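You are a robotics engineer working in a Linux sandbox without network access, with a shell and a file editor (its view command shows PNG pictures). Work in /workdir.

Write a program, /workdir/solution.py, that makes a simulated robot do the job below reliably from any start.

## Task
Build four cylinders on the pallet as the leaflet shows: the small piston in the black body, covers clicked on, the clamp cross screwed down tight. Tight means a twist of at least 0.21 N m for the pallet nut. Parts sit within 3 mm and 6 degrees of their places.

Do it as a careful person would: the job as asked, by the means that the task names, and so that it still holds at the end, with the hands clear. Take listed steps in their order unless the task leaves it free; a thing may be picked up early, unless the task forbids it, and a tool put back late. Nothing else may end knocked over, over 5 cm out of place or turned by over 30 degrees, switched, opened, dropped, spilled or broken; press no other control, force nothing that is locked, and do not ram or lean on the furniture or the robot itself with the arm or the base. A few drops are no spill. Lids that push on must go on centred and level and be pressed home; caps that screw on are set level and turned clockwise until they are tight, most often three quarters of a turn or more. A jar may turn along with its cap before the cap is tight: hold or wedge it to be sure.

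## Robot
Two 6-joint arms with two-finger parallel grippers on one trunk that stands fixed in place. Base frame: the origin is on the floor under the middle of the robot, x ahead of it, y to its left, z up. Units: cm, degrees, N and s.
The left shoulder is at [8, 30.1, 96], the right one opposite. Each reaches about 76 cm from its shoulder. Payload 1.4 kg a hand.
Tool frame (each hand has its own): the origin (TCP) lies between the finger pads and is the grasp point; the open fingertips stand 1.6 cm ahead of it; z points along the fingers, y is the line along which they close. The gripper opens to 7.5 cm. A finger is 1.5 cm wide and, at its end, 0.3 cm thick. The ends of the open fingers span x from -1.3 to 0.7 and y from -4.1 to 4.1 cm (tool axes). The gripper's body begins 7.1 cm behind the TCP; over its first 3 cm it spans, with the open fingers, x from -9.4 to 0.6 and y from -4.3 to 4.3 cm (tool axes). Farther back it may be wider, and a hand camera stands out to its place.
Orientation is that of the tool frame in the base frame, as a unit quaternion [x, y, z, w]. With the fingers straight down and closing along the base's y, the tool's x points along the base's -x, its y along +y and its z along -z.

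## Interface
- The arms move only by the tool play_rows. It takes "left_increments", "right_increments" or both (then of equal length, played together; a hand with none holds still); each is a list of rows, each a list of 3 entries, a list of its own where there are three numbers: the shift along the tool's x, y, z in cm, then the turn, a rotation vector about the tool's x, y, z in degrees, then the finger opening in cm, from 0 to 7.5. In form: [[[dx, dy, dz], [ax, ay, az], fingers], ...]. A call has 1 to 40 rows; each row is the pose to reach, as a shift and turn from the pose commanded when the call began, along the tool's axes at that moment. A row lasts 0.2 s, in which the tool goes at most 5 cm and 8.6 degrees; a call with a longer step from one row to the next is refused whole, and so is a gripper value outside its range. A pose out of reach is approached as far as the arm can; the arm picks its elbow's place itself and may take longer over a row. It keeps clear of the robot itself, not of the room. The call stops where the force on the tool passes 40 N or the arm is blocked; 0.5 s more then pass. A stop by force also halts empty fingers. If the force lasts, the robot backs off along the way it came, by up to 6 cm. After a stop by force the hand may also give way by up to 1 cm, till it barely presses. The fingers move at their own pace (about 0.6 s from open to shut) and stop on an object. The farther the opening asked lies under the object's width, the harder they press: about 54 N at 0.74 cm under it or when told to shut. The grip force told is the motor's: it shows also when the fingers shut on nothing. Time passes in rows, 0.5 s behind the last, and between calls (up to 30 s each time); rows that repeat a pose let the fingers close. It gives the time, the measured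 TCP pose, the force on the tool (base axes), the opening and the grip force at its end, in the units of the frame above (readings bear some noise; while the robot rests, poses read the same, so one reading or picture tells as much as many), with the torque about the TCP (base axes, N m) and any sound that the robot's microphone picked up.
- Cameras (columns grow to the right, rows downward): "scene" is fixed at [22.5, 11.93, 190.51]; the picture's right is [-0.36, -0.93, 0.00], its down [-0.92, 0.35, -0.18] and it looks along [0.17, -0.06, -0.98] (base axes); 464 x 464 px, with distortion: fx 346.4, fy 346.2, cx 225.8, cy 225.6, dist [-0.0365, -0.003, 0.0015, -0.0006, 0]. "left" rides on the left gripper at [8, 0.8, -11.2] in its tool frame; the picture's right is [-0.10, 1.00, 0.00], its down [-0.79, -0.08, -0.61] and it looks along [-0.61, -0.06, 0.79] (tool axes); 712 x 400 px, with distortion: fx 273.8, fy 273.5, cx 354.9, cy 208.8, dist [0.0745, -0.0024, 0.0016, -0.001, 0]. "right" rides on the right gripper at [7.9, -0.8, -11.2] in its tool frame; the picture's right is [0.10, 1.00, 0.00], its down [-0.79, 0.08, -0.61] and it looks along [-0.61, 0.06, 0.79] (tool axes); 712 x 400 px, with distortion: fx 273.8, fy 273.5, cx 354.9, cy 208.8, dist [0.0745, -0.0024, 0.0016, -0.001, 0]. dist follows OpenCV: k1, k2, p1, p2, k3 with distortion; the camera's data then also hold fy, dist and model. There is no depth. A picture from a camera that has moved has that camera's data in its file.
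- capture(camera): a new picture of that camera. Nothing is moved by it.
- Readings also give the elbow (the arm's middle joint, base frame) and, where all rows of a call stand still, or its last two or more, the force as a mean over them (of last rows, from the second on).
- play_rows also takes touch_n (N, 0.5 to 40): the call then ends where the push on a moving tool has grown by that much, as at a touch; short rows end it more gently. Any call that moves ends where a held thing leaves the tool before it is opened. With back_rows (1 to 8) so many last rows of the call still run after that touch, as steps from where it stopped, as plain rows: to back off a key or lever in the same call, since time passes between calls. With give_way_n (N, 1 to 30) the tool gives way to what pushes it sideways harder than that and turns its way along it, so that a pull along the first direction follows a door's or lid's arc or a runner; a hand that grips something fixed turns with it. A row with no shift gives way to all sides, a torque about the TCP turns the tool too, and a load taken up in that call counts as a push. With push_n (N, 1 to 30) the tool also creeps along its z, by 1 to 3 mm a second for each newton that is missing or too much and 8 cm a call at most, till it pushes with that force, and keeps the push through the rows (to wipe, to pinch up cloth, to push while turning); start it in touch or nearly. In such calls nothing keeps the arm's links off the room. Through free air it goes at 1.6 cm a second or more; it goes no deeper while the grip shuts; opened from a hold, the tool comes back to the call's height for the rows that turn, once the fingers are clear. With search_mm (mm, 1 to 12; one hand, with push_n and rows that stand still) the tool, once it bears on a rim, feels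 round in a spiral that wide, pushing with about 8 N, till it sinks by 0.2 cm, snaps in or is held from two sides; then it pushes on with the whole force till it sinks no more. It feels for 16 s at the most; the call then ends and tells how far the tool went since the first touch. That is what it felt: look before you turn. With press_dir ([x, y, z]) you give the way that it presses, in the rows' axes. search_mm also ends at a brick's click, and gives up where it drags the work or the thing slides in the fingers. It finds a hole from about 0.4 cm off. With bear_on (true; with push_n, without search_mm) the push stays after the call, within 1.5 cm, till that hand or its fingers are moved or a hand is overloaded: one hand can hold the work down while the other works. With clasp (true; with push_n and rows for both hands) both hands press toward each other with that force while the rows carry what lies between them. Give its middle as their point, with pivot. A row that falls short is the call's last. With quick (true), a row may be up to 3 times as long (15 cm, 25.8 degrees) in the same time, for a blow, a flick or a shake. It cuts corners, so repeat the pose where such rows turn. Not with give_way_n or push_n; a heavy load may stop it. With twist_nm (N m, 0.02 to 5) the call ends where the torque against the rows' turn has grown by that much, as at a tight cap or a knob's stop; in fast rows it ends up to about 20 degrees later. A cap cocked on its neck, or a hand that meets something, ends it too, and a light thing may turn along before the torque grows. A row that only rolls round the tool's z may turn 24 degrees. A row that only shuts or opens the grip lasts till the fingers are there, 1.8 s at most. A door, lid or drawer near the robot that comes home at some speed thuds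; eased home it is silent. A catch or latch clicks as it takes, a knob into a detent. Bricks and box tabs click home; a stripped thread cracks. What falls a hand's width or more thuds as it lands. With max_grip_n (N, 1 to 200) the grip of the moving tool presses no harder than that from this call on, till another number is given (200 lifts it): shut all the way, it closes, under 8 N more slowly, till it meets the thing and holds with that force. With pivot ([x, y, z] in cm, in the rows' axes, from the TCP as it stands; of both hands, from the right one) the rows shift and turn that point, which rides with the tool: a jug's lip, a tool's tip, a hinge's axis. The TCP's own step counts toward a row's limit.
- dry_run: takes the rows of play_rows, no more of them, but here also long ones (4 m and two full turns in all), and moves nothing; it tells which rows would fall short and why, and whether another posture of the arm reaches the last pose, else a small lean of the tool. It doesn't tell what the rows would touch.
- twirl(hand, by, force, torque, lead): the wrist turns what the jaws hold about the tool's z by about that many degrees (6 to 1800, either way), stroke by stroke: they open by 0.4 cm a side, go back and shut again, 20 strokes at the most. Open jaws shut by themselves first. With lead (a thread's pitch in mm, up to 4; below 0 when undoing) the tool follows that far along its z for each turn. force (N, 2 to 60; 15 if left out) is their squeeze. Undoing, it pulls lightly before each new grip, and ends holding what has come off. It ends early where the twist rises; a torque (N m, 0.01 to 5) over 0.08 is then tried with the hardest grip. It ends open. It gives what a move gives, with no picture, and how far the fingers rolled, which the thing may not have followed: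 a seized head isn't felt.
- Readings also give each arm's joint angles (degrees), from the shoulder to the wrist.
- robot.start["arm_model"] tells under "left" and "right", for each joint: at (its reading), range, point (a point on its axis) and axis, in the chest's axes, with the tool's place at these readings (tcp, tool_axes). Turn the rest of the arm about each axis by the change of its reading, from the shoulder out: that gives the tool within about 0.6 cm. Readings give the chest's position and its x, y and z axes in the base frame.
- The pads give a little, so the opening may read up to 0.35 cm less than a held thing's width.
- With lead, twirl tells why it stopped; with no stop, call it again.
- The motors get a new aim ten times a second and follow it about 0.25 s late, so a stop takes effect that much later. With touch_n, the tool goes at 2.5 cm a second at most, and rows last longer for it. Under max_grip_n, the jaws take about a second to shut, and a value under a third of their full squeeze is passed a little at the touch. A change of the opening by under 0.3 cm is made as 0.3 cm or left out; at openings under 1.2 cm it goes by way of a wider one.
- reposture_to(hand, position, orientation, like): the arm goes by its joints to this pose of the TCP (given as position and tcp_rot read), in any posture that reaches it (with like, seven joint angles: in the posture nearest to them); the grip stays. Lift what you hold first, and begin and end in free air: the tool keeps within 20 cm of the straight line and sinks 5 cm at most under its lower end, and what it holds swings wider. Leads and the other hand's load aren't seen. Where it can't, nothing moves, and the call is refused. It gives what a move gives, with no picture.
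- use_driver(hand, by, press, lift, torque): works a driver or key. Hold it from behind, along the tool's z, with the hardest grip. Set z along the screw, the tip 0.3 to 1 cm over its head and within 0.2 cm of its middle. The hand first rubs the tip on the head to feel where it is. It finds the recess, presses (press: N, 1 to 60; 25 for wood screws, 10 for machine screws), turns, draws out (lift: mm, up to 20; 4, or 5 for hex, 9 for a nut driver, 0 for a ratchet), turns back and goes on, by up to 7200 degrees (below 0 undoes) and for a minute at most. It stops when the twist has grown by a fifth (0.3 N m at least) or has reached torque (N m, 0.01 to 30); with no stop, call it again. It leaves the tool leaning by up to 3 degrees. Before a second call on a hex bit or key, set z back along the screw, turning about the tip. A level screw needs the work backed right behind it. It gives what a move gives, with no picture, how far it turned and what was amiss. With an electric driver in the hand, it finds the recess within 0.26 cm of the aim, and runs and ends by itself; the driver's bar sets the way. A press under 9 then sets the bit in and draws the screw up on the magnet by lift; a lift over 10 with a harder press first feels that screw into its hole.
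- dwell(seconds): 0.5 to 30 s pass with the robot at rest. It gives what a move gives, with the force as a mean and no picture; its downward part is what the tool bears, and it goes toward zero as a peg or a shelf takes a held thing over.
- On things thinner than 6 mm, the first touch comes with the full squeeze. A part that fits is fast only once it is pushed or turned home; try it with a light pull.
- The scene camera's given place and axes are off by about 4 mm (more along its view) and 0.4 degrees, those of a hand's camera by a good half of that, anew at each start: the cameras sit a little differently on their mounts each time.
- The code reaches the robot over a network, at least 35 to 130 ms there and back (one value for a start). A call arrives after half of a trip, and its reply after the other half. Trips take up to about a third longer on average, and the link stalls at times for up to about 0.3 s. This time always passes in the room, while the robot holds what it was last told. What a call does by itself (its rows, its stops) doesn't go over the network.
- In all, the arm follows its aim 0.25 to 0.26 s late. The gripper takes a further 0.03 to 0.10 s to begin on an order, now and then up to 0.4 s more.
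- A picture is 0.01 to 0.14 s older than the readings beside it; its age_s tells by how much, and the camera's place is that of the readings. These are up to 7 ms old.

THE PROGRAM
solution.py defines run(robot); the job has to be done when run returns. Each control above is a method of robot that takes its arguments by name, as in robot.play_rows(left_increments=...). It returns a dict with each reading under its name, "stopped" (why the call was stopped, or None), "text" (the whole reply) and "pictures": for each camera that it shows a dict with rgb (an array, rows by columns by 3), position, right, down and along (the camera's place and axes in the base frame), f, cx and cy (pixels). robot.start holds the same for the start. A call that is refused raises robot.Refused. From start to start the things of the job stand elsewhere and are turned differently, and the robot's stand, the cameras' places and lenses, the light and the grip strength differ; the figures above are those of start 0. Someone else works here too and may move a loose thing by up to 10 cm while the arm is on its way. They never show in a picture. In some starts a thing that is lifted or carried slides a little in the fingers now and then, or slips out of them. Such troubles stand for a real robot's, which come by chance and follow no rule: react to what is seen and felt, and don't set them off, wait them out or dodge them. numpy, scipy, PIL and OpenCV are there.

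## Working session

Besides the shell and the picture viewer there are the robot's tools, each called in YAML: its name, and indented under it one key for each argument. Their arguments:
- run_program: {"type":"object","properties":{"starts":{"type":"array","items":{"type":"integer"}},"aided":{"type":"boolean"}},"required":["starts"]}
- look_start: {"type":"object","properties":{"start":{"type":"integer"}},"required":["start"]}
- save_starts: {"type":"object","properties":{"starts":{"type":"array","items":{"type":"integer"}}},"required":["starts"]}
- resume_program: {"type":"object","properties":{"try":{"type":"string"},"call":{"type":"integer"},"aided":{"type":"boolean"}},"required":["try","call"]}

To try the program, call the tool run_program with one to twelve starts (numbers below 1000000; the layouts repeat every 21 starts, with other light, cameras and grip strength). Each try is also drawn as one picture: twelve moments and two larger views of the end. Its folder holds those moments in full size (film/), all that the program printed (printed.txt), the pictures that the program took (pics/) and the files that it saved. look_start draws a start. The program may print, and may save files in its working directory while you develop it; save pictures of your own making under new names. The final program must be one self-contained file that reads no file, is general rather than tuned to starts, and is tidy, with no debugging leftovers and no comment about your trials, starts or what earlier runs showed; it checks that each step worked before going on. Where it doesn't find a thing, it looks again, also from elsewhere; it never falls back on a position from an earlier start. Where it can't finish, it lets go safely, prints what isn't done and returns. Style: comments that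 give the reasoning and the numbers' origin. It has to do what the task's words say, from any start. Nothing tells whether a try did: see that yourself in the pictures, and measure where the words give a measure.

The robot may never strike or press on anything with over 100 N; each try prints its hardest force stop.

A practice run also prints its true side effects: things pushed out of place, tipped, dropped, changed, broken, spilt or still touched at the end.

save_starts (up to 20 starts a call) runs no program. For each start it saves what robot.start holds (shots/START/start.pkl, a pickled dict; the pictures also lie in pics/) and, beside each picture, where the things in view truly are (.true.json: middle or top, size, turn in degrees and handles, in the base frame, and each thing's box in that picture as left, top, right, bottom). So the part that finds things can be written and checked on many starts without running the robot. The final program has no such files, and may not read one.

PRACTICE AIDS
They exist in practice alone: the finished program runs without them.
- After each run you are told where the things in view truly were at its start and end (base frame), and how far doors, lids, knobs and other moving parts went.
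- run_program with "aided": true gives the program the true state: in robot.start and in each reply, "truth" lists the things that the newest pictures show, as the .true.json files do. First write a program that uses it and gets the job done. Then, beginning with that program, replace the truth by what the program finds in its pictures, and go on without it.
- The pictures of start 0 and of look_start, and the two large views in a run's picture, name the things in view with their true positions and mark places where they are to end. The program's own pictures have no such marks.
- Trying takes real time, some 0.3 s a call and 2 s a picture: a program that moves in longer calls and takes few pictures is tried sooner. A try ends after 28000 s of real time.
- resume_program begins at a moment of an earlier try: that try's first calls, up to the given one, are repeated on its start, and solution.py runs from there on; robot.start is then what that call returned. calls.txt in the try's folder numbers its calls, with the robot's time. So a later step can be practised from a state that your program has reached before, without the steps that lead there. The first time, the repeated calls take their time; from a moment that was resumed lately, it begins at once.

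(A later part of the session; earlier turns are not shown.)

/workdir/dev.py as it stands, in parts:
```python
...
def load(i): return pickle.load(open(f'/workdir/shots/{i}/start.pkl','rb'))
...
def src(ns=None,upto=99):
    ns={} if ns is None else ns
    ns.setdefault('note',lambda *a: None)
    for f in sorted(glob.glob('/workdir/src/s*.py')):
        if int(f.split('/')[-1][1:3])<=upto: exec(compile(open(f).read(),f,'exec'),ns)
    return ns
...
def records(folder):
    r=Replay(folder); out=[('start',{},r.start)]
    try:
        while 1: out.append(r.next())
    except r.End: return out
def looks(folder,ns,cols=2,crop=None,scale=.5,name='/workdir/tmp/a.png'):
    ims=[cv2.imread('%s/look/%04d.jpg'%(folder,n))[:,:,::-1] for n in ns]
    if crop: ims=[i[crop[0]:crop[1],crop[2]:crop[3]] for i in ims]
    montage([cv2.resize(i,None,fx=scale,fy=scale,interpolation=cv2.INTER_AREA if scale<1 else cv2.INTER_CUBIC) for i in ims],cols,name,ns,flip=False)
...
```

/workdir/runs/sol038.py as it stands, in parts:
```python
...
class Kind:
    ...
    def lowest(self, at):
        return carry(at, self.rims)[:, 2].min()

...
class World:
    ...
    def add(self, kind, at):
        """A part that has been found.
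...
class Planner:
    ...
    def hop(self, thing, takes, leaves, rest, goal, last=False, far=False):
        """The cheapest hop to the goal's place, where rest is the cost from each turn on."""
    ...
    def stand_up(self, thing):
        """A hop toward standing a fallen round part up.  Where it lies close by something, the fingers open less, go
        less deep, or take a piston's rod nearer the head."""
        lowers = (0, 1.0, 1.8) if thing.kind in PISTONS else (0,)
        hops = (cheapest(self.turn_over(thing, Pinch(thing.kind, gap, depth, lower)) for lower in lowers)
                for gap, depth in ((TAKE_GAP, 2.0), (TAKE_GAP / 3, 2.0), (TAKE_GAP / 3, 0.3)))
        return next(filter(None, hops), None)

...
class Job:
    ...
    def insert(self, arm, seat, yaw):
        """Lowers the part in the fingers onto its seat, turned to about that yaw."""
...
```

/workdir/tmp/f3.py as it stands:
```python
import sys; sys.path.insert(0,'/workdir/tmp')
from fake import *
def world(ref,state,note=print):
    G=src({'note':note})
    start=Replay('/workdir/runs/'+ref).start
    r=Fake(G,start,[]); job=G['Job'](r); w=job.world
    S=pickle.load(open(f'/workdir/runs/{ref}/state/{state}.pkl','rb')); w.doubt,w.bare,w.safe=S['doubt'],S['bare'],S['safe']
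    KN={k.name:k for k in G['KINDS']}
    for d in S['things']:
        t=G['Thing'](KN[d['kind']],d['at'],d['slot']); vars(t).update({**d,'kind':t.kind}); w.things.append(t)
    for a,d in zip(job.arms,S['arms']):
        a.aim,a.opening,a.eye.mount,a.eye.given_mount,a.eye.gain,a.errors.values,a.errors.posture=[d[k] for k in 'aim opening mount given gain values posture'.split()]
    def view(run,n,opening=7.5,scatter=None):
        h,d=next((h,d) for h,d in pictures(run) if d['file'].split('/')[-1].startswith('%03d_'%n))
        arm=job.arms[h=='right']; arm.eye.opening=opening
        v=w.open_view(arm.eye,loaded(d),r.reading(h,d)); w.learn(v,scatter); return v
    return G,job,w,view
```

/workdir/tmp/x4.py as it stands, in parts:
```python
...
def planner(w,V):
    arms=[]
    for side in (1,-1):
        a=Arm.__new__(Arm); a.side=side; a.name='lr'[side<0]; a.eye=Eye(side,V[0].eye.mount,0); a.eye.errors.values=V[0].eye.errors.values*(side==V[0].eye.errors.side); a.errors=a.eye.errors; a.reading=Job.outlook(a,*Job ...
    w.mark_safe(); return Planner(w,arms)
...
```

```bash
cd /workdir && n=$(grep -n "HOP nut" runs/038_start2173/log.txt | head -1 | cut -d: -f1); sed -n "$n,\$p" runs/038_start2173/log.txt | grep -v drift | sed -E 's/ +/ /g' | cut -c1-215 | sed -n 1,75p
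```

```text
[569 706] HOP nut [ 42.25 -14.81] left cost 0.5 tilt 35 yaw -50 Grip lean 0 to 0 [57.46 -3.29 82.8 ] True
[570 711] r 16 rows [ 33.4 -42.68 96.8 ] lag [-0.2 0.01 0.2 ] F [ 1.4 0.1 -0.2] T [ 0.02 -0.04 -0.03] w 3.63 
[571 716] l 23 rows [ 42.1 -14.58 81.37] lag [-0.06 -0. -0.32] F [-0.3 0.8 0. ] T [ 0. 0.02 -0.02] w 5.02 
[572 716] look shift [0.22 0. 0.11] [ 0.02 -0.01 -0.02] basepl:0.97/94 redbod:0.85/22 blackb:0.78/4 largep:0.67/5 clampc:0.95/84 cover:0.79/9 smallp:0.50/6 nut:0.85/84 cover:0.89/48 silver:0.01/48 pallet:0.98/159
[572 716] gap 5.6 miss [ 0.33 -0.02 4.92]
[573 718] l 4 rows [ 42.05 -14.53 77.13] lag [-0.12 -0.03 -0.41] F [0.2 0.9 1.7] T [ 0. 0.07 -0.05] w 5.02 
[574 719] l 1 rows [ 41.95 -14.5 76.35] lag [-0.08 -0.08 -0.2 ] F [-0.5 1. 1.2] T [-0.02 0. 0. ] w 5.02 
[575 720] l 1 rows [ 41.94 -14.5 76.39] lag [-0.03 -0.13 -0.04] F [-0.7 0.2 -0.1] T [ 0. -0.01 0.01] w 5.02 
[576 721] l 1 rows [ 41.98 -14.56 76.48] lag [-0.01 -0.12 0.04] F [-0.6 0.4 0.3] T [ 0.03 -0.04 0. ] w 5.02 
[577 721] look shift [0.1 0.03 0.01] [0. 0.04 0.02] basepl:0.95/104 redbod:0.96/30 largep:0.75/4 clampc:0.55/24 smallp:0.80/3 nut:0.84/112 cover:0.94/36 silver:0.04/49 pallet:0.97/115
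[577 721] gap 5.6 miss [ 0.09 0. -0.07]
[578 723] l 1 rows [ 42.04 -14.5 76.55] lag [ 0.01 -0.14 -0. ] F [-1.2 1.4 0.2] T [ 0.01 0. -0.01] w 3.02 
[578 723] taken nut width 3.02 off [ 0.23 -0.06 0.87]
[579 724] l 3 rows [ 41.94 -14.29 77.07] lag [ 0.09 -0.31 0.75] F [ 0.3 0.4 -1.9] T [-0.02 0.01 -0.02] w 3.02 
[580 724] hold share 0.92/73 surprise 0.2 loose [-0.01 0. 0.01 0.1 0.3 -0. ] used [-0.01 0. 0.01 0.07 0.19 -0. ]
[580 724] look shift [ 0.02 0.01 -0.05] [-0.02 0.04 0.01] *nut:0.92/73 basepl:0.96/103 redbod:0.96/30 largep:0.71/4 clampc:0.59/41 smallp:1.00/3 cover:0.94/30 silver:0.12/50 pallet:0.96/132
[581 728] l 13 rows [57.11 -2.99 87.71] lag [ 0.05 -0.12 -0.17] F [-2.6 1.1 -1.2] T [ 0. -0.02 0. ] w 3.02 
[582 728] hold share 0.93/73 surprise 0.5 loose [ 0. 0.01 -0.01 -0.23 -0.5 -0.03] used [ 0.01 0.01 -0. -0.14 -0.28 -0. ]
[582 728] look shift [ 0.04 0.05 -0. ] [-0.05 -0.02 0.09] *nut:0.93/73 basepl:0.98/60 cover:0.92/45 redbod:0.93/37 redbod:0.84/21 blackb:0.85/8 largep:0.64/8 clampc:0.97/270 cover:0.85/28 smallp:0.60/10 cover:0.83/2
[583 729] l 2 rows [57.11 -3.02 86.81] lag [ 0.08 -0.17 0.03] F [ 1.3 0. -0.3] T [ 0. -0.01 0.02] w 3.02 
[584 730] l 1 rows [57.05 -3.01 86.2 ] lag [ 0.16 -0.24 0.41] F [ 0.9 -0.1 0.1] T [ 0.01 -0.02 0. ] w 3.02 
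[585 730] hold share 0.86/72 surprise 0.3 loose [ 0.03 -0.02 0.03 -0.09 -0.27 -0. ] used [ 0.01 -0. 0.02 -0.04 -0.13 -0. ]
[585 730] look shift [ 0.04 0.07 -0.04] [ 0.01 -0.02 0.03] *nut:0.86/72 basepl:0.98/74 cover:0.88/46 redbod:0.92/38 redbod:0.86/23 blackb:0.70/10 largep:0.64/8 clampc:0.95/291 cover:0.82/23 cover:0.86/39 cover:0.74/
[586 731] l 1 rows [57.26 -3.15 86.62] lag [ 0.05 -0.2 -0.05] F [-1.7 1.2 0. ] T [-0.01 -0.01 0.01] w 3.02 
[587 732] l 2 rows [57.21 -3.21 86.01] lag [ 0.02 -0.11 -0.09] F [-0.2 0.3 -0.4] T [-0.01 -0.02 0.01] w 3.02 
[587 732] m4 [ 0.06 -0.11 0.16]
[588 733] l 2 rows [57.13 -3.11 85.39] lag [ 0.06 -0.15 -0.13] F [ 1.5 -0.3 2.7] T [-0.07 -0.02 0.03] w 3.02 
[588 733] down to 7.8 [-0.01 -0. 0.06]
[589 736] l 6 rows [58.21 -3.65 86.93] lag [-0.78 0.44 -1.92] F [-3.1 0.3 -1.2] T [-0.01 0.17 0.08] w 3.02 {'twist_nm': 0.15} 
[590 737] l 1 rows [57.45 -3.18 85.65] lag [-0.05 0.02 -0.48] F [-2.3 1. -1.1] T [-0.05 -0.02 0.06] w 4.22 
[591 739] l 5 rows [57.27 -2.94 89.3 ] lag [-0.09 -0.2 -0.19] F [-8.3 5. -1.4] T [-0.02 -0.07 0.01] w 4.22 
[591 739] strokes left 40.0 -15.0 -55.0
[592 742] l 13 rows [57.35 -3.25 90.15] lag [-0.28 0.03 -0.22] F [ 4.4 -3.6 1.9] T [ 0.04 0.03 -0.03] w 5.42 
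[593 742] look shift [0. 0. 0.] [-0. 0. 0.] basepl:0.00/40 cover:0.06/38 redbod:0.00/21 blackb:0.07/14 largep:0.29/4 clampc:0.13/175 cover:0.03/33 smallp:0.00/11 nut:0.29/94 cover:0.20/15 largep:0.18/6 pallet:0.04/5
[594 744] l 2 rows [57.21 -3.15 89.8 ] lag [-0.14 -0.06 0.15] F [ 3.6 -1.6 0.1] T [0.03 0. 0.01] w 5.42 
[596 744] look shift [ 0.08 0.03 -0.03] [-0.06 0.04 0.04] basepl:0.99/50 cover:0.95/43 redbod:0.91/26 blackb:0.61/16 largep:0.57/8 clampc:0.86/206 cover:0.62/34 smallp:0.27/11 nut:0.15/96 cover:0.81/19 largep:0.82/6
[597 746] l 4 rows [56.81 -2.97 86.93] lag [-0.02 -0.21 0.23] F [ 6.2 -3.4 0.6] T [0.04 0.08 0.04] w 5.42 
[599 746] look shift [ 0.04 0.04 -0.12] [-0.04 0.06 0.09] basepl:0.95/75 cover:0.97/43 redbod:0.97/33 redbod:0.79/20 blackb:0.65/17 largep:0.40/8 clampc:0.94/303 cover:0.77/27 smallp:0.45/11 cover:0.93/23 nut:0.24/9
[599 746] STROKE turned 0 height 9.43 []
[600 748] l 1 rows [57.1 -3.31 87.41] lag [-0.04 -0.12 -0.25] F [-5.7 5.2 0.3] T [-0.03 -0.01 0.03] w 5.42 
[601 749] l 1 rows [57.02 -3.19 86.92] lag [ 0.01 -0.14 -0.18] F [-1.6 1. -0.5] T [-0.01 -0.05 0. ] w 5.42 
[602 750] l 1 rows [57.14 -3.26 86.92] lag [-0.1 -0.07 -0.21] F [-0.4 0. 0.7] T [-0.02 -0.01 -0.03] w 0.0 
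[602 750] FAILURE the fingers missed the nut
[602 750] strokes left 40.0 -15.0 -55.0
[603 752] l 4 rows [57.03 -3.08 89.29] lag [ 0.05 -0.11 0.72] F [0.9 0.3 0.4] T [ 0. 0. -0.01] w 5.42 
[604 752] look shift [ 0.01 -0.06 0.03] [-0.07 0.02 -0.04] basepl:0.96/59 cover:0.95/43 redbod:0.96/27 blackb:0.83/19 largep:0.41/10 clampc:0.87/227 cover:0.69/32 smallp:0.64/11 nut:0.21/99 cover:0.77/27 largep:0.82
[605 754] l 3 rows [57.09 -3.17 87.92] lag [ 0.03 -0.16 0.16] F [ 2. -0.8 0.2] T [0.02 0.03 0. ] w 5.42 
[606 754] look shift [ 0.02 -0.01 0.03] [-0.05 -0.02 -0.04] basepl:0.95/70 cover:0.97/44 redbod:0.96/29 redbod:1.00/6 blackb:0.78/18 largep:0.41/10 clampc:0.93/273 cover:0.74/31 smallp:0.36/11 nut:0.22/102 cover:0.7
[606 754] STROKE turned 0 height 9.43 []
[607 755] l 2 rows [57.08 -3.27 87.37] lag [ 0.03 -0.11 -0.26] F [ 1.1 -0.7 1.7] T [ 0.02 0.02 -0.03] w 5.42 
[608 756] l 1 rows [57.1 -3.23 86.97] lag [ 0.02 -0.1 -0.28] F [ 0.6 -0.9 0.2] T [ 0.01 -0.01 0.03] w 5.42 
[609 757] l 1 rows [57.1 -3.23 86.84] lag [ 0.02 -0.09 -0.14] F [ 0. -0.4 1.3] T [0.04 0.06 0.02] w 2.94 
[610 759] l 6 rows [57.14 -2.96 86.82] lag [ 0.11 -0.15 -0.3 ] F [-2.2 0.9 0.1] T [-0.02 0.01 0.08] w 2.94 {'twist_nm': 0.15} 
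[611 760] l 1 rows [57.27 -3.02 86.73] lag [-0.03 -0.08 -0.2 ] F [-1.4 0.8 -0.5] T [-0.03 0. 0.03] w 5.44 
[612 762] l 8 rows [57.19 -3.13 86.82] lag [-0.1 -0.19 -0.16] F [-1.5 2.1 -0.8] T [ 0.03 -0.02 0.01] w 5.44 
[613 762] look shift [0.07 0.06 0.07] [-0.02 -0. 0.04] basepl:0.97/71 cover:0.95/45 redbod:0.97/31 redbod:0.86/14 blackb:0.73/18 largep:0.47/10 clampc:0.92/300 cover:0.75/28 smallp:0.45/11 cover:0.79/17 nut:0.22/98 
[613 762] STROKE turned 40 height 9.41 [np.float64(0.08)]
[614 764] l 1 rows [57.2 -3.16 86.93] lag [-0.11 -0.16 -0.27] F [-0.3 0.1 0.3] T [ 0.02 0. -0.03] w 5.44 
[615 764] l 1 rows [57.06 -3.25 86.8 ] lag [-0.1 -0.13 -0.12] F [ 1.2 -0.9 0.7] T [-0.03 0. -0.01] w 5.44 
[616 766] l 1 rows [57.07 -3.26 86.81] lag [-0.1 -0.12 -0.13] F [-0.8 0.3 -1. ] T [ 0.06 0. -0.04] w 3.06 
[617 769] l 6 rows [57.07 -3.02 86.71] lag [ 0.08 -0.11 -0.05] F [-1.8 1.3 -0.8] T [-0.09 0.16 0. ] w 3.04 {'twist_nm': 0.15} 
[618 770] l 1 rows [57.1 -3.04 86.76] lag [ 0.05 -0.09 -0.1 ] F [-2.3 0.6 0. ] T [-0.03 -0.01 0.03] w 5.44 
[619 772] l 8 rows [56.97 -3.21 87.16] lag [ 0.02 -0.15 -0.36] F [-3.1 2.6 -1. ] T [-0.06 0. 0. ] w 5.44 
[620 772] look shift [0.03 0.01 0. ] [-0.04 -0.01 0.04] basepl:0.95/70 cover:0.95/43 redbod:0.96/32 redbod:0.78/14 blackb:0.88/17 largep:0.41/10 clampc:0.92/288 cover:0.89/30 smallp:0.45/11 cover:0.72/15 nut:0.21/10
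[620 772] STROKE turned 79 height 9.40 [np.float64(0.0)]
[621 773] l 1 rows [57.01 -3.2 87.15] lag [-0.01 -0.16 -0.35] F [-1.7 2.2 -0.4] T [-0.04 0.01 -0.03] w 5.44 
[622 774] l 1 rows [57.01 -3.2 86.68] lag [ 0.07 -0.17 -0.1 ] F [-1.4 1. -0.2] T [-0.02 0.02 0.01] w 5.44 
[623 775] l 1 rows [57.18 -3.3 86.93] lag [-0.03 -0.1 -0.11] F [-1.7 2. 0.2] T [ 0.04 -0.01 -0.03] w 5.44 
[624 776] l 1 rows [57.21 -3.52 87.11] lag [-0.05 0.12 -0.31] F [ 0.4 -0.4 0.8] T [ 0.02 0. -0.07] w 0.0 
[624 776] FAILURE the fingers missed the nut
[624 776] strokes left 40.0 -15.0 -55.0
[625 778] l 4 rows [56.98 -3.19 89.46] lag [ 0.11 -0.01 0.49] F [ 5. -3.6 0.6] T [0.01 0.03 0.01] w 5.41 
[626 778] look shift [-0.09 -0.13 -0.08] [-0.06 0.06 -0.09] basepl:0.96/60 cover:0.97/42 redbod:0.93/28 blackb:0.72/17 largep:0.53/10 clampc:0.89/230 cover:0.62/32 smallp:0.64/11 nut:0.14/96 cover:0.78/28 largep:0.8
[627 780] l 3 rows [57.16 -3.33 88.17] lag [ 0.04 0.08 -0.39] F [ 4.3 -3.2 0.5] T [0.03 0.08 0.01] w 5.41 
[628 780] look shift [-0.04 -0.03 -0. ] [ 0.02 0.02 -0.02] basepl:0.86/67 cover:0.97/42 redbod:0.89/30 redbod:0.71/7 blackb:0.80/19 largep:0.47/10 clampc:0.93/265 cover:0.66/32 smallp:0.55/11 nut:0.18/102 cover:0.70
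```

```bash
cd /workdir && cat > tmp/q4.py <<'E'
import sys; sys.path.insert(0,'/workdir')
from dev import *
np.set_printoptions(suppress=True,precision=2,linewidth=200)
G=src()
R=records('runs/'+sys.argv[1]); h=sys.argv[2]; side=1 if h=='left' else -1
for n in range(int(sys.argv[3]),int(sys.argv[4])):
    name,kw,rep=R[n]
    if name!='play_rows' or h+'_increments' not in kw: continue
    at=G['pose'](rep[h+'_position'],Rot.from_quat(rep[h+'_tcp_rot']).as_matrix())
    print(n,rep['t'],at[:3,3],'stretch %.2f'%G['joints_for'](side,at)[1],rep[h+'_joint angles'],rep['stopped'],len(kw[h+'_increments']),np.round(kw[h+'_increments'][-1][0],2),np.round(kw[h+'_increments'][-1][1],1))
E
python tmp/q4.py 038_start2173 left 581 603; python - <<'E'
import pickle,glob,numpy as np
np.set_printoptions(suppress=True,precision=2,linewidth=200)
f=sorted(glob.glob('/workdir/runs/038_start2173/state/*.pkl'),key=lambda x:int(x.split('/')[-1][:-4]))[-1]
S=pickle.load(open(f,'rb'))
for a in S['arms']: print(a['values'])
E
```

```text
581 727.6 [55.79 -4.06 90.31] stretch 47.84 [33.6, 50.1, 0.0, 57.9, 29.6, 86.8, -1.1] None 13 [-7.31 19.78 -7.55] [-10.9  -0.5 -10.4]
583 729.0 [55.74 -4.16 89.42] stretch 47.58 [33.7, 50.4, 0.0, 59.5, 27.7, 86.9, -1.0] None 2 [ 0.41 -0.11  0.56] [-0.  -0.5  0.1]
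584 729.8 [55.68 -4.15 88.8 ] stretch 47.38 [33.7, 50.5, 0.0, 60.7, 26.5, 86.9, -1.0] None 1 [ 0.13 -0.02  0.22] [ 0.1 -0.1 -0.1]
586 731.3 [55.85 -4.34 89.29] stretch 47.51 [33.8, 50.5, 0.0, 59.9, 26.8, 86.9, -0.9] None 1 [-0.12 -0.09  0.07] [ 0.1 -0.1 -0. ]
587 732.3 [55.79 -4.41 88.68] stretch 47.34 [33.8, 50.8, 0.0, 60.7, 25.8, 86.6, -0.8] None 2 [ 0.5  -0.01  0.42] [ 0.1  0.2 -0.1]
588 733.3 [55.72 -4.31 88.05] stretch 47.10 [33.7, 50.9, 0.0, 61.9, 24.6, 86.7, -0.7] None 2 [0.51 0.05 0.45] [-0.1  0.1  0.1]
589 736.3 [57.14 -4.61 89.5 ] stretch 50.32 [29.0, 60.9, 0.0, 39.7, 43.3, 60.8, -43.6] None 6 [0.   0.6  0.44] [24.9 -0.5 36.6]
590 737.3 [56.41 -4.19 88.06] stretch 50.33 [29.0, 62.0, 0.0, 39.5, 45.3, 60.8, -43.7] None 1 [ 0.  0. -0.] [-0.  0.  0.]
591 738.9 [56.27 -3.89 91.73] stretch 50.88 [28.8, 61.2, 0.0, 33.0, 52.0, 60.7, -44.0] None 5 [-2.58  0.16 -3.01] [-0.7 -0.8 -0.6]
592 742.3 [55.87 -4.37 92.87] stretch 47.21 [36.4, 46.1, 0.0, 61.7, 26.1, 101.1, 16.8] None 13 [-0.9  -0.53 -0.75] [-38.3  -2.7 -50.5]
594 743.7 [55.73 -4.28 92.5 ] stretch 47.08 [36.5, 46.1, 0.0, 62.3, 25.9, 101.2, 16.8] None 2 [ 0. -0. -0.] [0. 0. 0.]
597 746.0 [55.24 -4.16 89.63] stretch 45.88 [36.7, 46.2, 0.0, 68.5, 20.0, 101.2, 16.9] None 4 [2.26 0.09 1.68] [-0. -0.  0.]
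600 747.8 [55.49 -4.52 90.27] stretch 46.14 [36.8, 46.5, 0.0, 66.8, 20.7, 101.3, 16.9] None 1 [-0.31 -0.21  0.12] [ 0.  -0.   0.1]
601 748.6 [55.42 -4.42 89.73] stretch 46.22 [36.8, 47.0, 0.0, 66.8, 20.9, 101.4, 17.0] None 1 [0.37 0.11 0.29] [-0.1  0.4  0.1]
602 750.1 [55.53 -4.49 89.76] stretch 46.16 [36.8, 47.1, 0.0, 66.9, 20.4, 101.5, 17.0] None 1 [-0.  0.  0.] [ 0. -0.  0.]
[ 0.33  1.07 -1.53  7.48  2.06  0.87  3.29 -0.52 -0.97  0.46 -1.16 -0.04 -0.13 -0.12 -0.1   0.11  0.03 -0.04  0.37  0.64  0.95  0.11  0.01  0.01  0.05 -0.02  0.06]
[-0.   -0.31  0.07 -2.93  0.96 -1.54 -0.43 -0.02 -0.31  0.02 -0.74  0.01 -0.07  0.02 -0.17 -0.05  0.16 -0.05  0.67 -0.2   0.49  0.03 -0.09 -0.    0.03 -0.01  0.03]
```

```bash
cd /workdir && n=$(grep -n "FAILURE" runs/038_start2175/log.txt | head -1 | cut -d: -f1); sed -n "$((n-14)),\$p" runs/038_start2175/log.txt | grep -v "drift\|rows\|look shift" | sed -E 's/ +/ /g' | cut -c1-160 | awk 'NR<=30'; echo ...; grep -n "HOP\|FALLEN" runs/038_start2175/log.txt | cut -c1-150 | sed -n 1,60p | awk 'NR>=4 && NR<40'; sed -n 110,247p src/s55_find.py
```

```text
[206 195] gap 2.4 miss [ 0.03 0.03 -0.06]
[207 197] taken silver body width 3.9 off [ 0.14 -0. 0.79]
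[210 198] hold share 0.93/57 surprise 4.6 loose [-0.12 0.1 -0.07 0.66 0.77 0. ] used [-0.07 0.06 -0.03 0.5 0.59 -0. ]
[211 200] DROPPED silver body [39.06 41.99 80.26]
[211 200] FAILURE the silver body left the fingers
[216 205] loose 6 0.6923076923076923 39.0 5.25
[216 205] FALLEN? silver body [33.6 45.75 75.01] lean 23
[300 289] loose 2 0.8461538461538461 31.200000000000006 0.0
[300 289] FALLEN? silver body [70.22 26.2 76.01] lean 85
[309 297] loose 1 0.6981132075471698 31.800000000000008 0.0
[309 297] FALLEN? silver body [67.67 19.65 75.63] lean 48
[321 314] loose 8 0.8260869565217391 27.60000000000001 0.0
[321 314] FALLEN? silver body [41.79 10.24 76.8 ] lean 50
[330 328] loose 5 0.8278688524590165 24.4 0.0
[330 328] FALLEN? silver body [42.13 5.45 76.6 ] lean 50
[341 358] loose 2 0.7846153846153845 39.00000000000001 -0.5
[341 358] FALLEN? silver body [38.08 10.91 77.42] lean 160
[347 372] loose 1 0.7067669172932329 26.6 0.0
[347 372] FALLEN? silver body [53.95 4.48 82.81] lean 125
[353 388] looked for ['nut'] new []
[355 402] looked for ['nut'] new []
[359 412] looked for ['nut'] new []
[362 416] loose 5 0.776923076923077 26.0 3.75
[362 416] FALLEN? silver body [53.27 -0.19 78.22] lean 88
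[374 444] loose 8 0.7647058823529411 30.60000000000001 9.0
[374 444] FALLEN? silver body [72.87 -7.01 77.6 ] lean 127
[382 456] loose 6 0.6909090909090908 33.00000000000001 17.75
[382 456] FALLEN? silver body [70.04 -7.56 77.99] lean 126
[388 470] loose 6 0.7800000000000004 30.0 8.5
[388 470] FALLEN? silver body [71.08 -3.08 78.22] lean 131
...
203:[150 146] HOP red body [62.73 10.14] left cost 0.8 tilt 35 yaw -20 Grip lean 0 to 0 [48.45 -1.73 75.8 ] True
261:[195 184] HOP silver body [32.2  47.13] left cost 0.0 tilt 20 yaw 35 Grip lean 0 to 0 [48.14  5.07 75.8 ] True
289:[216 205] FALLEN? silver body [33.6  45.75 75.01] lean 23
367:[300 289] FALLEN? silver body [70.22 26.2  76.01] lean 85
378:[309 297] FALLEN? silver body [67.67 19.65 75.63] lean 48
392:[321 314] FALLEN? silver body [41.79 10.24 76.8 ] lean 50
403:[330 328] FALLEN? silver body [42.13  5.45 76.6 ] lean 50
416:[341 358] FALLEN? silver body [38.08 10.91 77.42] lean 160
424:[347 372] FALLEN? silver body [53.95  4.48 82.81] lean 125
444:[362 416] FALLEN? silver body [53.27 -0.19 78.22] lean 88
458:[374 444] FALLEN? silver body [72.87 -7.01 77.6 ] lean 127
468:[382 456] FALLEN? silver body [70.04 -7.56 77.99] lean 126
476:[388 470] FALLEN? silver body [71.08 -3.08 78.22] lean 131
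501:[411 520] FALLEN? silver body [47.28 55.52 77.58] lean 148
511:[419 536] FALLEN? silver body [55.74 55.91 77.23] lean 144
529:[435 566] FALLEN? silver body [40.18  2.43 75.69] lean 65
539:[443 592] FALLEN? silver body [67.21  2.53 75.87] lean 44
547:[449 603] FALLEN? silver body [72.54 15.31 76.05] lean 54
562:[462 637] FALLEN? silver body [ 80.01 -14.51  75.45] lean 32
570:[468 648] FALLEN? silver body [ 53.98 -10.47  77.21] lean 54
587:[480 684] FALLEN? silver body [ 71.24 -12.48  78.05] lean 153
597:[488 701] FALLEN? silver body [ 40.6  -53.52  76.28] lean 97
607:[496 718] FALLEN? silver body [ 36.68 -54.    76.06] lean 87
617:[504 736] FALLEN? silver body [ 73.32 -52.52  75.76] lean 82
628:[513 752] FALLEN? silver body [35.44 46.   75.27] lean 82
644:[527 780] FALLEN? silver body [39.31 22.19 77.04] lean 149
670:[553 818] FALLEN? silver body [76.1  -2.23 75.98] lean 33
684:[565 842] FALLEN? silver body [42.86 -4.69 75.87] lean 38
692:[571 855] FALLEN? silver body [44.28 -5.5  77.25] lean 93
700:[577 873] FALLEN? silver body [44.1   1.54 77.12] lean 81
729:[603 934] FALLEN? silver body [34.59 46.76 76.04] lean 83
756:[624 961] HOP silver body [34.1  46.14] left cost 0.1 tilt 25 yaw 60 Grip lean 0 to 0 [48.15  5.07 75.8 ] True
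809:[663 995] HOP small piston [ 33.11 -22.31] left cost 0.2 tilt 30 yaw -65 Grip lean 0 to 0 [55.31 -1.44 76.2 ] True
845:[686 1025] HOP large piston [ 44.15 -33.68] right cost 0.7 tilt 35 yaw -5 Grip lean 0 to 0 [54.88  5.4  76.2 ] True
877:[707 1053] HOP large piston [ 66.23 -23.87] right cost 0.5 tilt 35 yaw 5 Grip lean 0 to 0 [48.41 -1.72 76.2 ] True
908:[727 1076] HOP large piston [63.05  0.74] left cost 1.2 tilt 40 yaw -25 Grip lean 0 to 0 [48.18  5.04 76.2 ] True
def coils(picture, at, solids):
    """A spring is as long as it is wide, so only its turns tell which way it lies; they show from within 22 cm.  For
    this pose in the camera's frame: how much the grey changes across where they should run, and how much along."""
    facing = np.degrees(np.arctan2(*inv(at)[1::-1, 3]))
    own = np.concatenate([ring(0.7, z, 7, facing + side - 40, facing + side + 40)
                          for z in np.linspace(0.25, 1.3, 12) for side in (0, 180)])
    points = carry(at, own)
    pixels = picture.project(points)[:, None]
    along = unit(picture.project(carry(at, own + 0.01 * np.cross(UP, own)))[:, None] - pixels)
    seen = picture.inside(pixels[:, 0]) & (cast(solids, points / points[:, 2:])[0] > points[:, 2])
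    changes = [picture.sample(picture.rgb, pixels + way / 2) - picture.sample(picture.rgb, pixels - way / 2)
               for way in (along[..., ::-1] * [1, -1], along)]
    return np.array([seen @ abs(change).sum((1, 2)) for change in changes]) + 1


class LooseSearch(Search):
    """One picture, made ready for the search for a part that may have fallen: it tells where it shows something new."""

    def __init__(self, picture, eye, room, hand, kind):
        super().__init__(picture, eye, [])
        self.room, self.hand = room, hand
        depth, stuff, _, which = cast(room + hand, self.rays)
        # Such a part may touch the known things.
        self.known, self.margin = depth.reshape(self.known.shape), -0.4
        # New is what differs from the usual colour of the surface that should show there: by 12 % in hue or 30 % in
        # light.  Metal may show any light.
        small = cv2.resize(picture.rgb, self.known.shape[::-1], interpolation=cv2.INTER_AREA)
        colour, surfaces = np.log(small.reshape(-1, 3) + 4), which * len(COLOUR) + stuff
        for surface in np.unique(surfaces):
            own = surfaces == surface
            colour[own] -= np.log(COLOUR[WOOD] + 4) if stuff[own][0] == WOOD else np.median(colour[own], 0)
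        new = (abs(np.diff(colour)).max(1) > 0.12) | (abs(colour.mean(1)) > 0.3) & ~np.isin(stuff, METALS)
        new = cv2.resize(np.uint8(new & (stuff != FINGER)).reshape(self.known.shape), (picture.width, picture.height),
                         interpolation=cv2.INTER_NEAREST)
        new = cv2.morphologyEx(new, cv2.MORPH_OPEN, np.ones((5, 5)))
        self.maps.update({"new": new > 0, "near new": widened(new, 15)})
        if kind is SMALL_PISTON:
            # Lying brass is as bright as the wood here and as dark as its shadow there, so it is painted flat.
            self.picture = copy.copy(picture)
            brass = self.maps["brass or seal"] & (new > 0)
            self.picture.expose(np.where(brass[..., None], 0.7 * COLOUR[BRASS], picture.raw * picture.gain))

    def coils(self, at):
        return coils(self.picture, self.to_camera @ at, self.room + self.hand)

    def fit(self, shape, at, doubt, reaches, search=0):
        """A fit of the part alone.  The known things have told the camera's place to 0.05 cm and 0.08 degrees."""
        doubt = block_diag(np.diag(np.repeat([0.05, 0.08], 3) ** 2), doubt)
        return Fit(self.picture, [(shape, self.to_camera @ at)], doubt, self.room, self.hand, reaches, search)


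def has_colours(searches, kind, at):
    """Whether enough shows of a part at this pose, and has its colours.
    A fit may have strayed onto another thing's edges."""
    for colour, points, least in kind.core:
        spots = carry(at, points) - UP * TABLE_Z
        seen, right = np.sum([search.test(np.zeros((1, 3)), spots, colour) for search in searches], (0, 2))
        shown = seen >= 0.25 * len(points)
        if shown and right < (least - 0.1) * seen:
            return False
    return shown


def loose_poses(searches, kind, grid, columns):
    """Tries a part in all the ways that it can lie at the places of the grid, on the bench or on top of the columns (x,
    y, top, radius).  Returns the poses that best suit the colours of all pictures, the best first."""
    found = []
    # The heights of the bench, the base plate, the pallet, its rings, a body and a cover.
    for floor in (0, 1.0, 1.8, 2.6, 5.0, 5.9):
        under = columns[abs(columns[:, 2] - TABLE_Z - floor) < 0.45]
        near = norm(grid[:, None, :2] - under[:, :2], axis=-1) < under[:, 3] + 0.5 * kind.radius
        borne = grid[near.any(1) | (floor == 0)]
        # A round part leans any way by its yaw alone.
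        for lean, way in itertools.product(kind.leans if len(borne) else (), (0, 90, 180, 270)):
            if way and not (lean and kind.period):
                continue
            rest = pose(axes=turn(turn(UP * way)[:, 1] * lean)) @ pose(-UP * kind.core[-1][1][:, 2].mean())
            lift = UP * (floor - kind.lowest(rest))
            rest = moved(rest, lift)
            places = borne[sum(search.test(borne, lift[None], "near new")[1] for search in searches) > 0]
            yaws = np.arange(0, kind.period, 7.5) if kind.period else np.arange(0, 360 if lean % 180 else 1, 15)
            places = np.c_[np.repeat(places[:, :2], len(yaws), 0), np.tile(np.radians(yaws), len(places))]
            score = np.ones(len(places))
            for colour, points, least in kind.core:
                seen, right = np.sum([search.test(places, carry(rest, points), colour) for search in searches], 0)
                keep = (right >= least * seen) & (seen >= 0.5 * len(points))
                places, score = places[keep], (score * right / np.maximum(seen, 1) * (seen / len(points)) ** 0.2)[keep]
            for _ in range(8):
                if len(places):
                    best = places[score.argmax()]
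                    away = norm(places[:, :2] - best[:2], axis=1)
                    close = (away < 0.7 * kind.radius) & (abs(wrap(np.degrees(places[:, 2] - best[2]))) < 25)
                    top = close & (places[:, 2] == best[2]) & (score > 0.97 * score.max())
                    found.append((score.max(), upright(*places[top, :2].mean(0), TABLE_Z, np.degrees(best[2])) @ rest))
                    # Other places get their turn too.
                    places, score = places[~close], (score * np.where(away < 3, 0.9, 1))[~close]
    return [at for _, at in sorted(found, key=lambda one: -one[0])]


def lying_ways(at, middle, step):
    """The poses of a round part on its side, every so many degrees, that leave the middle of its axis where it is."""
    return [pose(carry(at, UP * middle), turn(UP * yaw) @ turn([0, 90, 0])) @ pose(-UP * middle)
            for yaw in range(0, 180, step)]


def landed(searches, kind, at):
    """The fit of a part that has fallen into its seat at about this pose.  An upright one is held so by what it stands
    on, and the head of a piston that leans a little is held by the bore."""
    spread = (0.15, 1.5) if lean_of(at) < 3 else (0.1, 8.0) if lean_of(at) < 30 else (0.3, 8.0)
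    return LooseFit(searches, kind, at, spread, kind.sunk)


class LooseFit:
    """One pose of a part, fitted to several pictures in turn.  It tells the share of the outline that is found, the
    outline's length, and how many more of the inner edges are found than the quarter that the grain feigns."""

    def __init__(self, searches, kind, at, spread=(0.7, 10.0), shape=None):
        doubt, shape = np.diag(np.repeat(spread, 3) ** 2), shape or kind.shape
        self.kind, self.share, self.count, self.inner = kind, 0, 0, 0
        for reaches, search in itertools.product([(13, 8, 5, 3) if kind.period else (6, 4, 3), (2,)], searches):
            pixels = search.picture.focal[0] * np.sqrt(np.trace(doubt[:3, :3])) / norm((at - search.eye)[:3, 3])
            fit = search.fit(shape, at, doubt, reaches, int(min(pixels, 16)) if pixels > 5 else 0)
            if fit.counts[0] >= 6 and fit.shares[0] < 0.35:
                return
            at, doubt = at @ step_pose(fit.state[6:]), fit.doubt[6:, 6:] + np.diag(np.repeat([0.03, 0.5], 3) ** 2)
        self.at, found = at, 0
        for search in searches:
            fit = search.fit(shape, at, np.diag(np.repeat([0.02, 0.3], 3) ** 2), (2,))
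            if fit.edges:
                outline = fit.edges.weight * fit.edges.change
                found, self.count = found + outline @ fit.found, self.count + outline.sum()
                self.inner += (fit.found - 0.25) @ ~fit.edges.change
        self.share = found / max(self.count, 1)

    def merit(self):
        return (self.share - least_share(self.kind)) * self.count + 0.15 * self.inner
```

```bash
cd /workdir && sed -n 284,330p runs/038_start2175/log.txt | grep -v "drift\|rows" | sed -E 's/ +/ /g' | cut -c1-200; sed -n 735,760p runs/038_start2175/log.txt | grep -v "drift\|rows" | sed -E 's/ +/ /g' | cut -c1-200; ls runs/038_start2175/look | sed -n '/021[0-9]/p;/022[0-9]/p;/06[012][0-9]/p' | tr '\n' ' '
```

```text
[216 205] look shift [-0.07 -0.05 -0. ] [-0.03 0.07 -0.04] basepl:0.93/55 cover:0.82/39 pallet:0.99/49
[216 205] loose 6 0.6923076923076923 39.0 5.25
[216 205] FALLEN? silver body [33.6 45.75 75.01] lean 23
[219 210] look shift [0. 0. 0.] [ 0. 0. -0.] 
[222 213] look shift [0. 0. 0.] [ 0. -0. 0.] 
[225 216] look shift [-0.06 -0.05 0. ] [ 0. 0.03 -0.1 ] spring:0.88/7 cover:0.97/32 cover:0.82/38
[228 224] look shift [-0.01 -0.03 0.01] [-0.04 -0.01 -0.02] cover:0.94/16
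[231 227] look shift [0.06 0.06 0.01] [ 0.05 -0.11 0.08] basepl:0.93/65 spring:0.83/10 cover:0.85/39 cover:0.93/42 redbod:0.72/24 blackb:0.88/7 pallet:0.91/157
[234 230] look shift [-0.06 -0.05 -0. ] [-0.02 0.06 -0.09] basepl:0.85/50 cover:0.86/43 pallet:1.00/30
[237 234] look shift [0. 0. 0.] [-0. -0. 0.] 
[240 237] look shift [0. 0. 0.] [0. 0. 0.] 
[243 240] look shift [ 0.04 0.11 -0.05] [ 0.11 -0. 0.04] basepl:1.00/42 cover:0.89/46
[249 245] look shift [0. 0. 0.] [0. 0. 0.] 
[252 249] look shift [-0.04 -0.04 0.02] [-0.06 0.02 -0.07] spring:0.67/8 cover:0.87/31 cover:0.84/30
[255 252] look shift [ 0. -0.01 0.01] [ 0. -0.01 -0.01] cover:0.88/25 cover:0.77/31
[609 940] looked for ['silver body'] new []
[612 943] look shift [0. 0. 0.] [ 0. 0. -0.] 
[612 943] looked for ['silver body'] new []
[615 946] look shift [-0.02 -0.02 -0. ] [ 0.03 0.01 -0.03] spring:0.60/5 cover:0.93/32 cover:0.92/38
[615 946] looked for ['silver body'] new []
[618 954] look shift [-0. -0.05 0.03] [-0.08 -0.02 -0.03] cover:0.77/17
[618 954] looked for ['silver body'] new []
[621 957] look shift [0.06 0.04 0.02] [ 0.03 -0.07 0.09] basepl:0.89/65 spring:0.93/10 cover:0.80/39 cover:0.98/43 redbod:0.69/24 blackb:0.90/7 pallet:0.90/157
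[621 957] looked for ['silver body'] new []
[624 961] look shift [-0.05 -0.04 0. ] [-0.02 0.07 -0.05] basepl:0.84/47 cover:0.84/43 pallet:1.00/23
[624 961] looked for ['silver body'] new [('silver body', array([34.1 , 46.14]))]
[624 961] HOP silver body [34.1 46.14] left cost 0.1 tilt 25 yaw 60 Grip lean 0 to 0 [48.15 5.07 75.8 ] True
[627 965] look shift [ 0.01 0. -0.03] [-0.02 0.01 -0.01] silver:0.55/74
[627 965] gap 7.8 miss [0.36 0.08 4.92]
0210.jpg 0216.jpg 0219.jpg 0222.jpg 0225.jpg 0228.jpg 0603.jpg 0609.jpg 0612.jpg 0615.jpg 0618.jpg 0621.jpg 0624.jpg 0627.jpg 
```

```bash
cd /workdir && python - <<'E'
import sys; sys.path.insert(0,'/workdir')
from dev import *
looks('runs/038_start2175',[216,219,222,225,624,627],2,None,.5)
E
```

```text
(no output)
```

View /workdir/tmp/a.png

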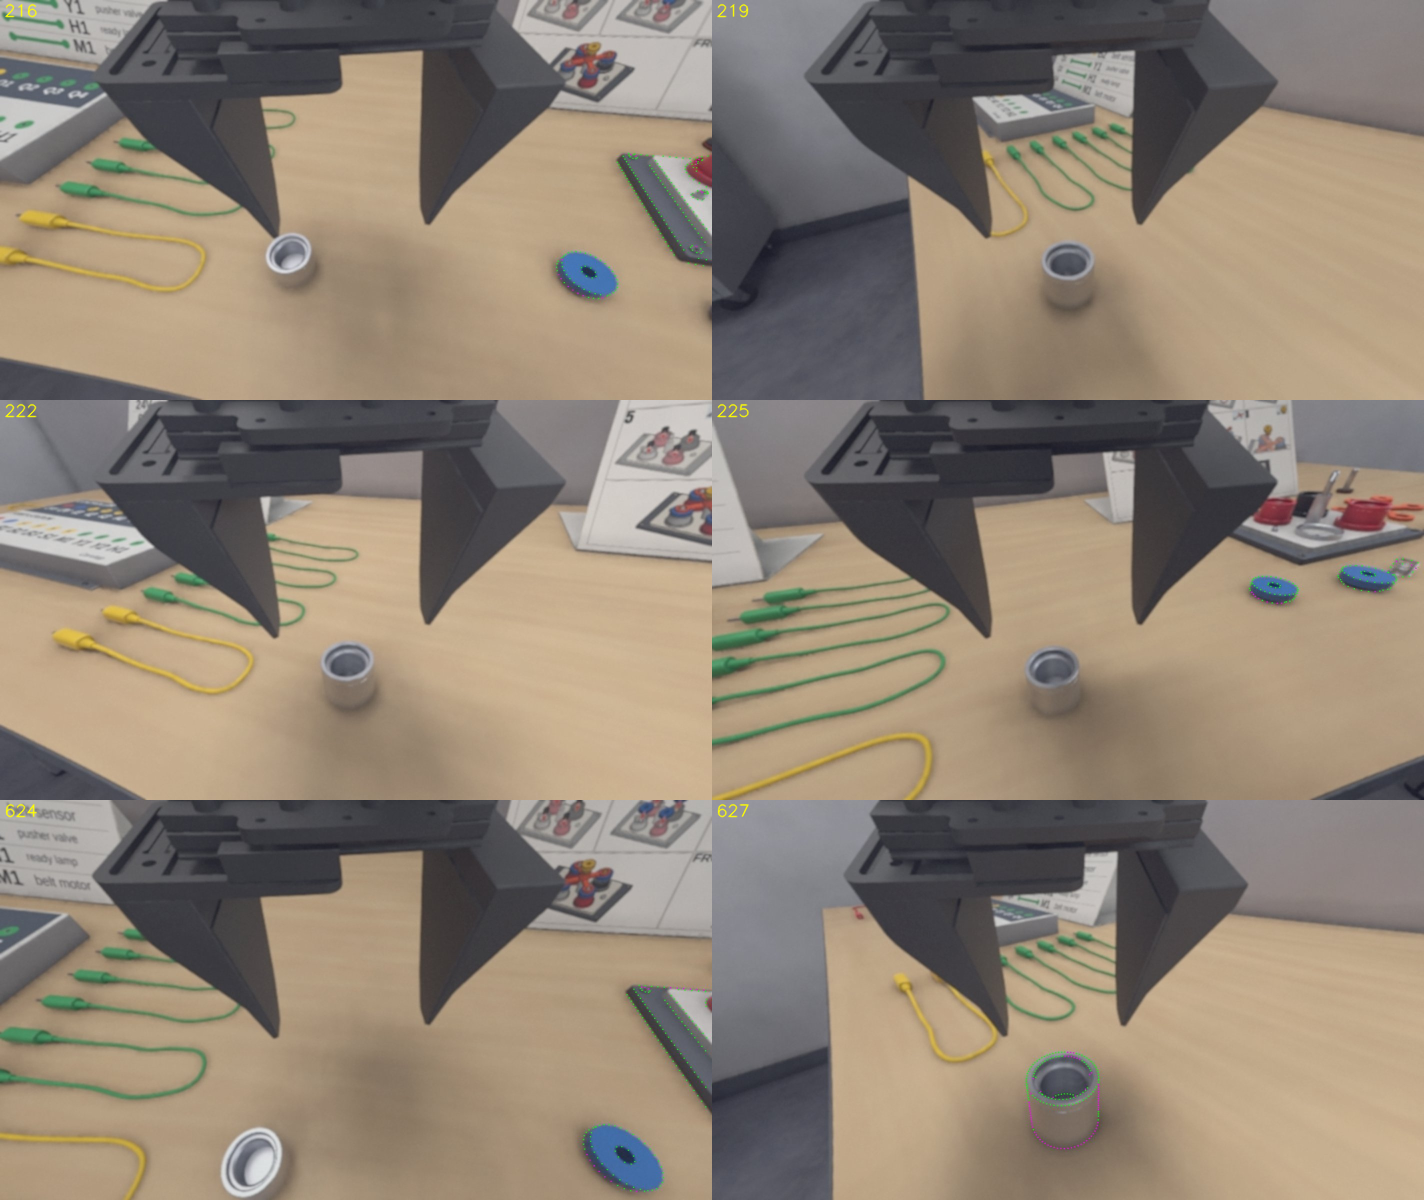

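```bash
cd /workdir && ls runs/038_start2174/state | sort -n | tr '\n' ' '; cat src/s65_room.py; cat > tmp/q5.py <<'E'
import sys,time; sys.path.insert(0,'/workdir/tmp')
from f3 import *
G,job,w,view=world('038_start2174','302',lambda *a:None)
K=G['LARGE_PISTON']
w.things=[t for t in w.things if t.placed or t.kind is not K]
t=w.add(K,np.eye(4))
def lie(x,y,yaw):
    at=G['pose']((x,y,74),G['turn']([0,0,yaw])@G['turn']([0,101,0]))
    at[2,3]+=74-K.lowest(at); return at
for (x,y) in eval(sys.argv[1]):
    out=''; t0=time.time()
    for yaw in range(0,360,20):
        t.at=lie(x,y,yaw); hop=job.planner.stand_up(t)
        out+=(hop.arm.name[0].upper() if abs(getattr(hop.grip,'skew',0))>1 else hop.arm.name[0]) if hop else '.'
    print((x,y),out,'%.0fs'%(time.time()-t0),flush=True)
E
python tmp/q5.py "[(64.6,2.4),(64,-20),(55,15),(62,25),(45,12),(68,-10)]"
```

```text
49.pkl 129.pkl 162.pkl 190.pkl 213.pkl 236.pkl 256.pkl 279.pkl 302.pkl 429.pkl 451.pkl 473.pkl 493.pkl 523.pkl 556.pkl 588.pkl 621.pkl 656.pkl 679.pkl # ---------------------------------------------------------------- room for the hand

# The robot's beam, on which both arms stand: its front face and its top, with the room that dry_run asks for.
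BEAM_X, BEAM_TOP = 17.4, 86.0
# The point of the pads that a part's axis runs through; for any tilt that axis leaves the pads by their lowest corner.
PAD = np.array([0.1, 0.0, 0.7])
FINGER_CORNER, FAR_CORNER = np.array([FINGER_NEAR, 0.0, 1.4]), np.array([FINGER_LEVELS[0][1], 0.0, 1.4])
# The camera's lens is at x = 8 and z = -11.2.  Behind it lies its housing, of which these are the measured corners.
HOUSING = np.array([(x, y, z) for x, z in ((10.1, -12.6), (9.4, -11.6), (8.6, -10.6), (7.1, -11.8))
                    for y in (-2.2, -0.7, 0.7, 2.2)])
HOUSING_ROOM = 0.35


def hand_points(opening):
    """Points on the hand's skin (tool frame), each with the room that it needs under it."""
    points = []
    levels = np.array(FINGER_LEVELS)[::-1]
    for z in np.r_[np.arange(1.4, -2, -0.6), np.arange(-2.6, -7.3, -0.9)]:
        far, inner, outer = [np.interp(z, levels[:, 0], levels[:, k]) for k in (1, 2, 3)]
        for x in np.linspace(FINGER_NEAR, far, int((FINGER_NEAR - far) / 1.1) + 2):
            points += [(x, side * (opening / 2 + y), z, 0.02 + 0.1 * (1.4 - z))
                       for side in (1, -1) for y in (inner, outer + 0.1)]
    points += [(x, y, -6.2, 0.8) for x in (0.8, -3, -6, -9.4) for y in np.linspace(-4.4, 4.4, 9)]
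    points += [(x - 4.4, y, z, 1.0) for z in (-10, -14, -18) for x, y, _ in ring(5.0, 0, 10)]
    points += [(x, y, -11.1, 1.5) for x in np.linspace(0.8, 7.2, 6) for y in (-0.5, 0.5)]
    points += [(*spot, HOUSING_ROOM) for spot in HOUSING]
    return np.array(points)


def load_points(kind, hold):
    """The same for a part in the fingers.  It may hang askew by 4 degrees."""
    if kind is PALLET:
        # At 1.3 cm from each other, the points let no rod pass between them unnoticed.
        points = np.array([(x, y, 0) for x in np.linspace(-7.9, 7.9, 13) for y in np.linspace(-6.2, 6.2, 11)])
    else:
        points = np.concatenate([ring(r, z, 8) + [x, y, 0] for x, y, r, top in kind.columns for z in (0, top)])
    return np.c_[carry(hold, points), 0.07 * norm(points[:, :2], axis=1)]


def columns_of(thing):
    """Upright cylinders (x, y, top, radius) that contain the thing.  A leaning column takes several."""
    x, y, radius, top = thing.kind.columns.T
    slant = np.sin(np.radians(lean_of(thing.at)))
    return np.concatenate([np.c_[carry(thing.at, np.c_[x, y, share * top]) + np.outer(radius * slant, UP), radius]
                           for share in ((1,) if lean_of(thing.at) < 3 else (1, 0.67, 0.33, 0))])


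class Room:
    """For each height, the level distance from every place to the nearest thing that rises above it."""

    CELL, CORNER, SIZE = 0.2, np.array([0.0, -75.0]), (480, 780)

    def __init__(self, columns):
        columns = np.array(columns)
        tops = np.ceil(columns[:, 2] * 5 - 0.3) / 5
        self.tops = np.r_[np.unique(tops), BEAM_TOP]
        free = np.ones(self.SIZE, np.uint8)
        free[:int(BEAM_X / self.CELL)] = 0
        self.distance = np.full((len(self.tops) + 1,) + self.SIZE, 30.0, np.float32)
        for k, top in list(enumerate(self.tops))[::-1]:
            for x, y, _, r in columns[tops == top]:
                middle = np.rint(([x, y] - self.CORNER) / self.CELL * 16).astype(int)[::-1]
                cv2.circle(free, tuple(middle.tolist()), int((r / self.CELL - 0.3) * 16), 0, -1, shift=4)
            self.distance[k] = cv2.distanceTransform(free, cv2.DIST_L2, 5) * self.CELL

    def clearance(self, poses, points, extra=0.0):
        """For each pose, the least level distance of the points to things that come within their room plus extra."""
        spots = np.einsum("...ij,pj->...pi", poses[..., :3, :3], points[:, :3]) + poses[..., None, :3, 3]
        height = spots[..., 2] - points[:, 3] - extra
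        cells = np.rint((spots[..., :2] - self.CORNER) / self.CELL).astype(int)
        i, j = np.moveaxis(cells.clip(0, np.array(self.SIZE) - 1), -1, 0)
        return (self.distance[np.searchsorted(self.tops, height), i, j] * (height > TABLE_Z)).min(-1)


(64.6, 2.4) ......lll......... 20s
(64, -20) rrrr....rrrrr...rr 20s
(55, 15) llllllllllrrllllll 35s
(62, 25) llll..lllllll.llll 25s
(45, 12) llrllllllrrrrrllll 44s
(68, -10) .r.......rrrr..... 21s
```

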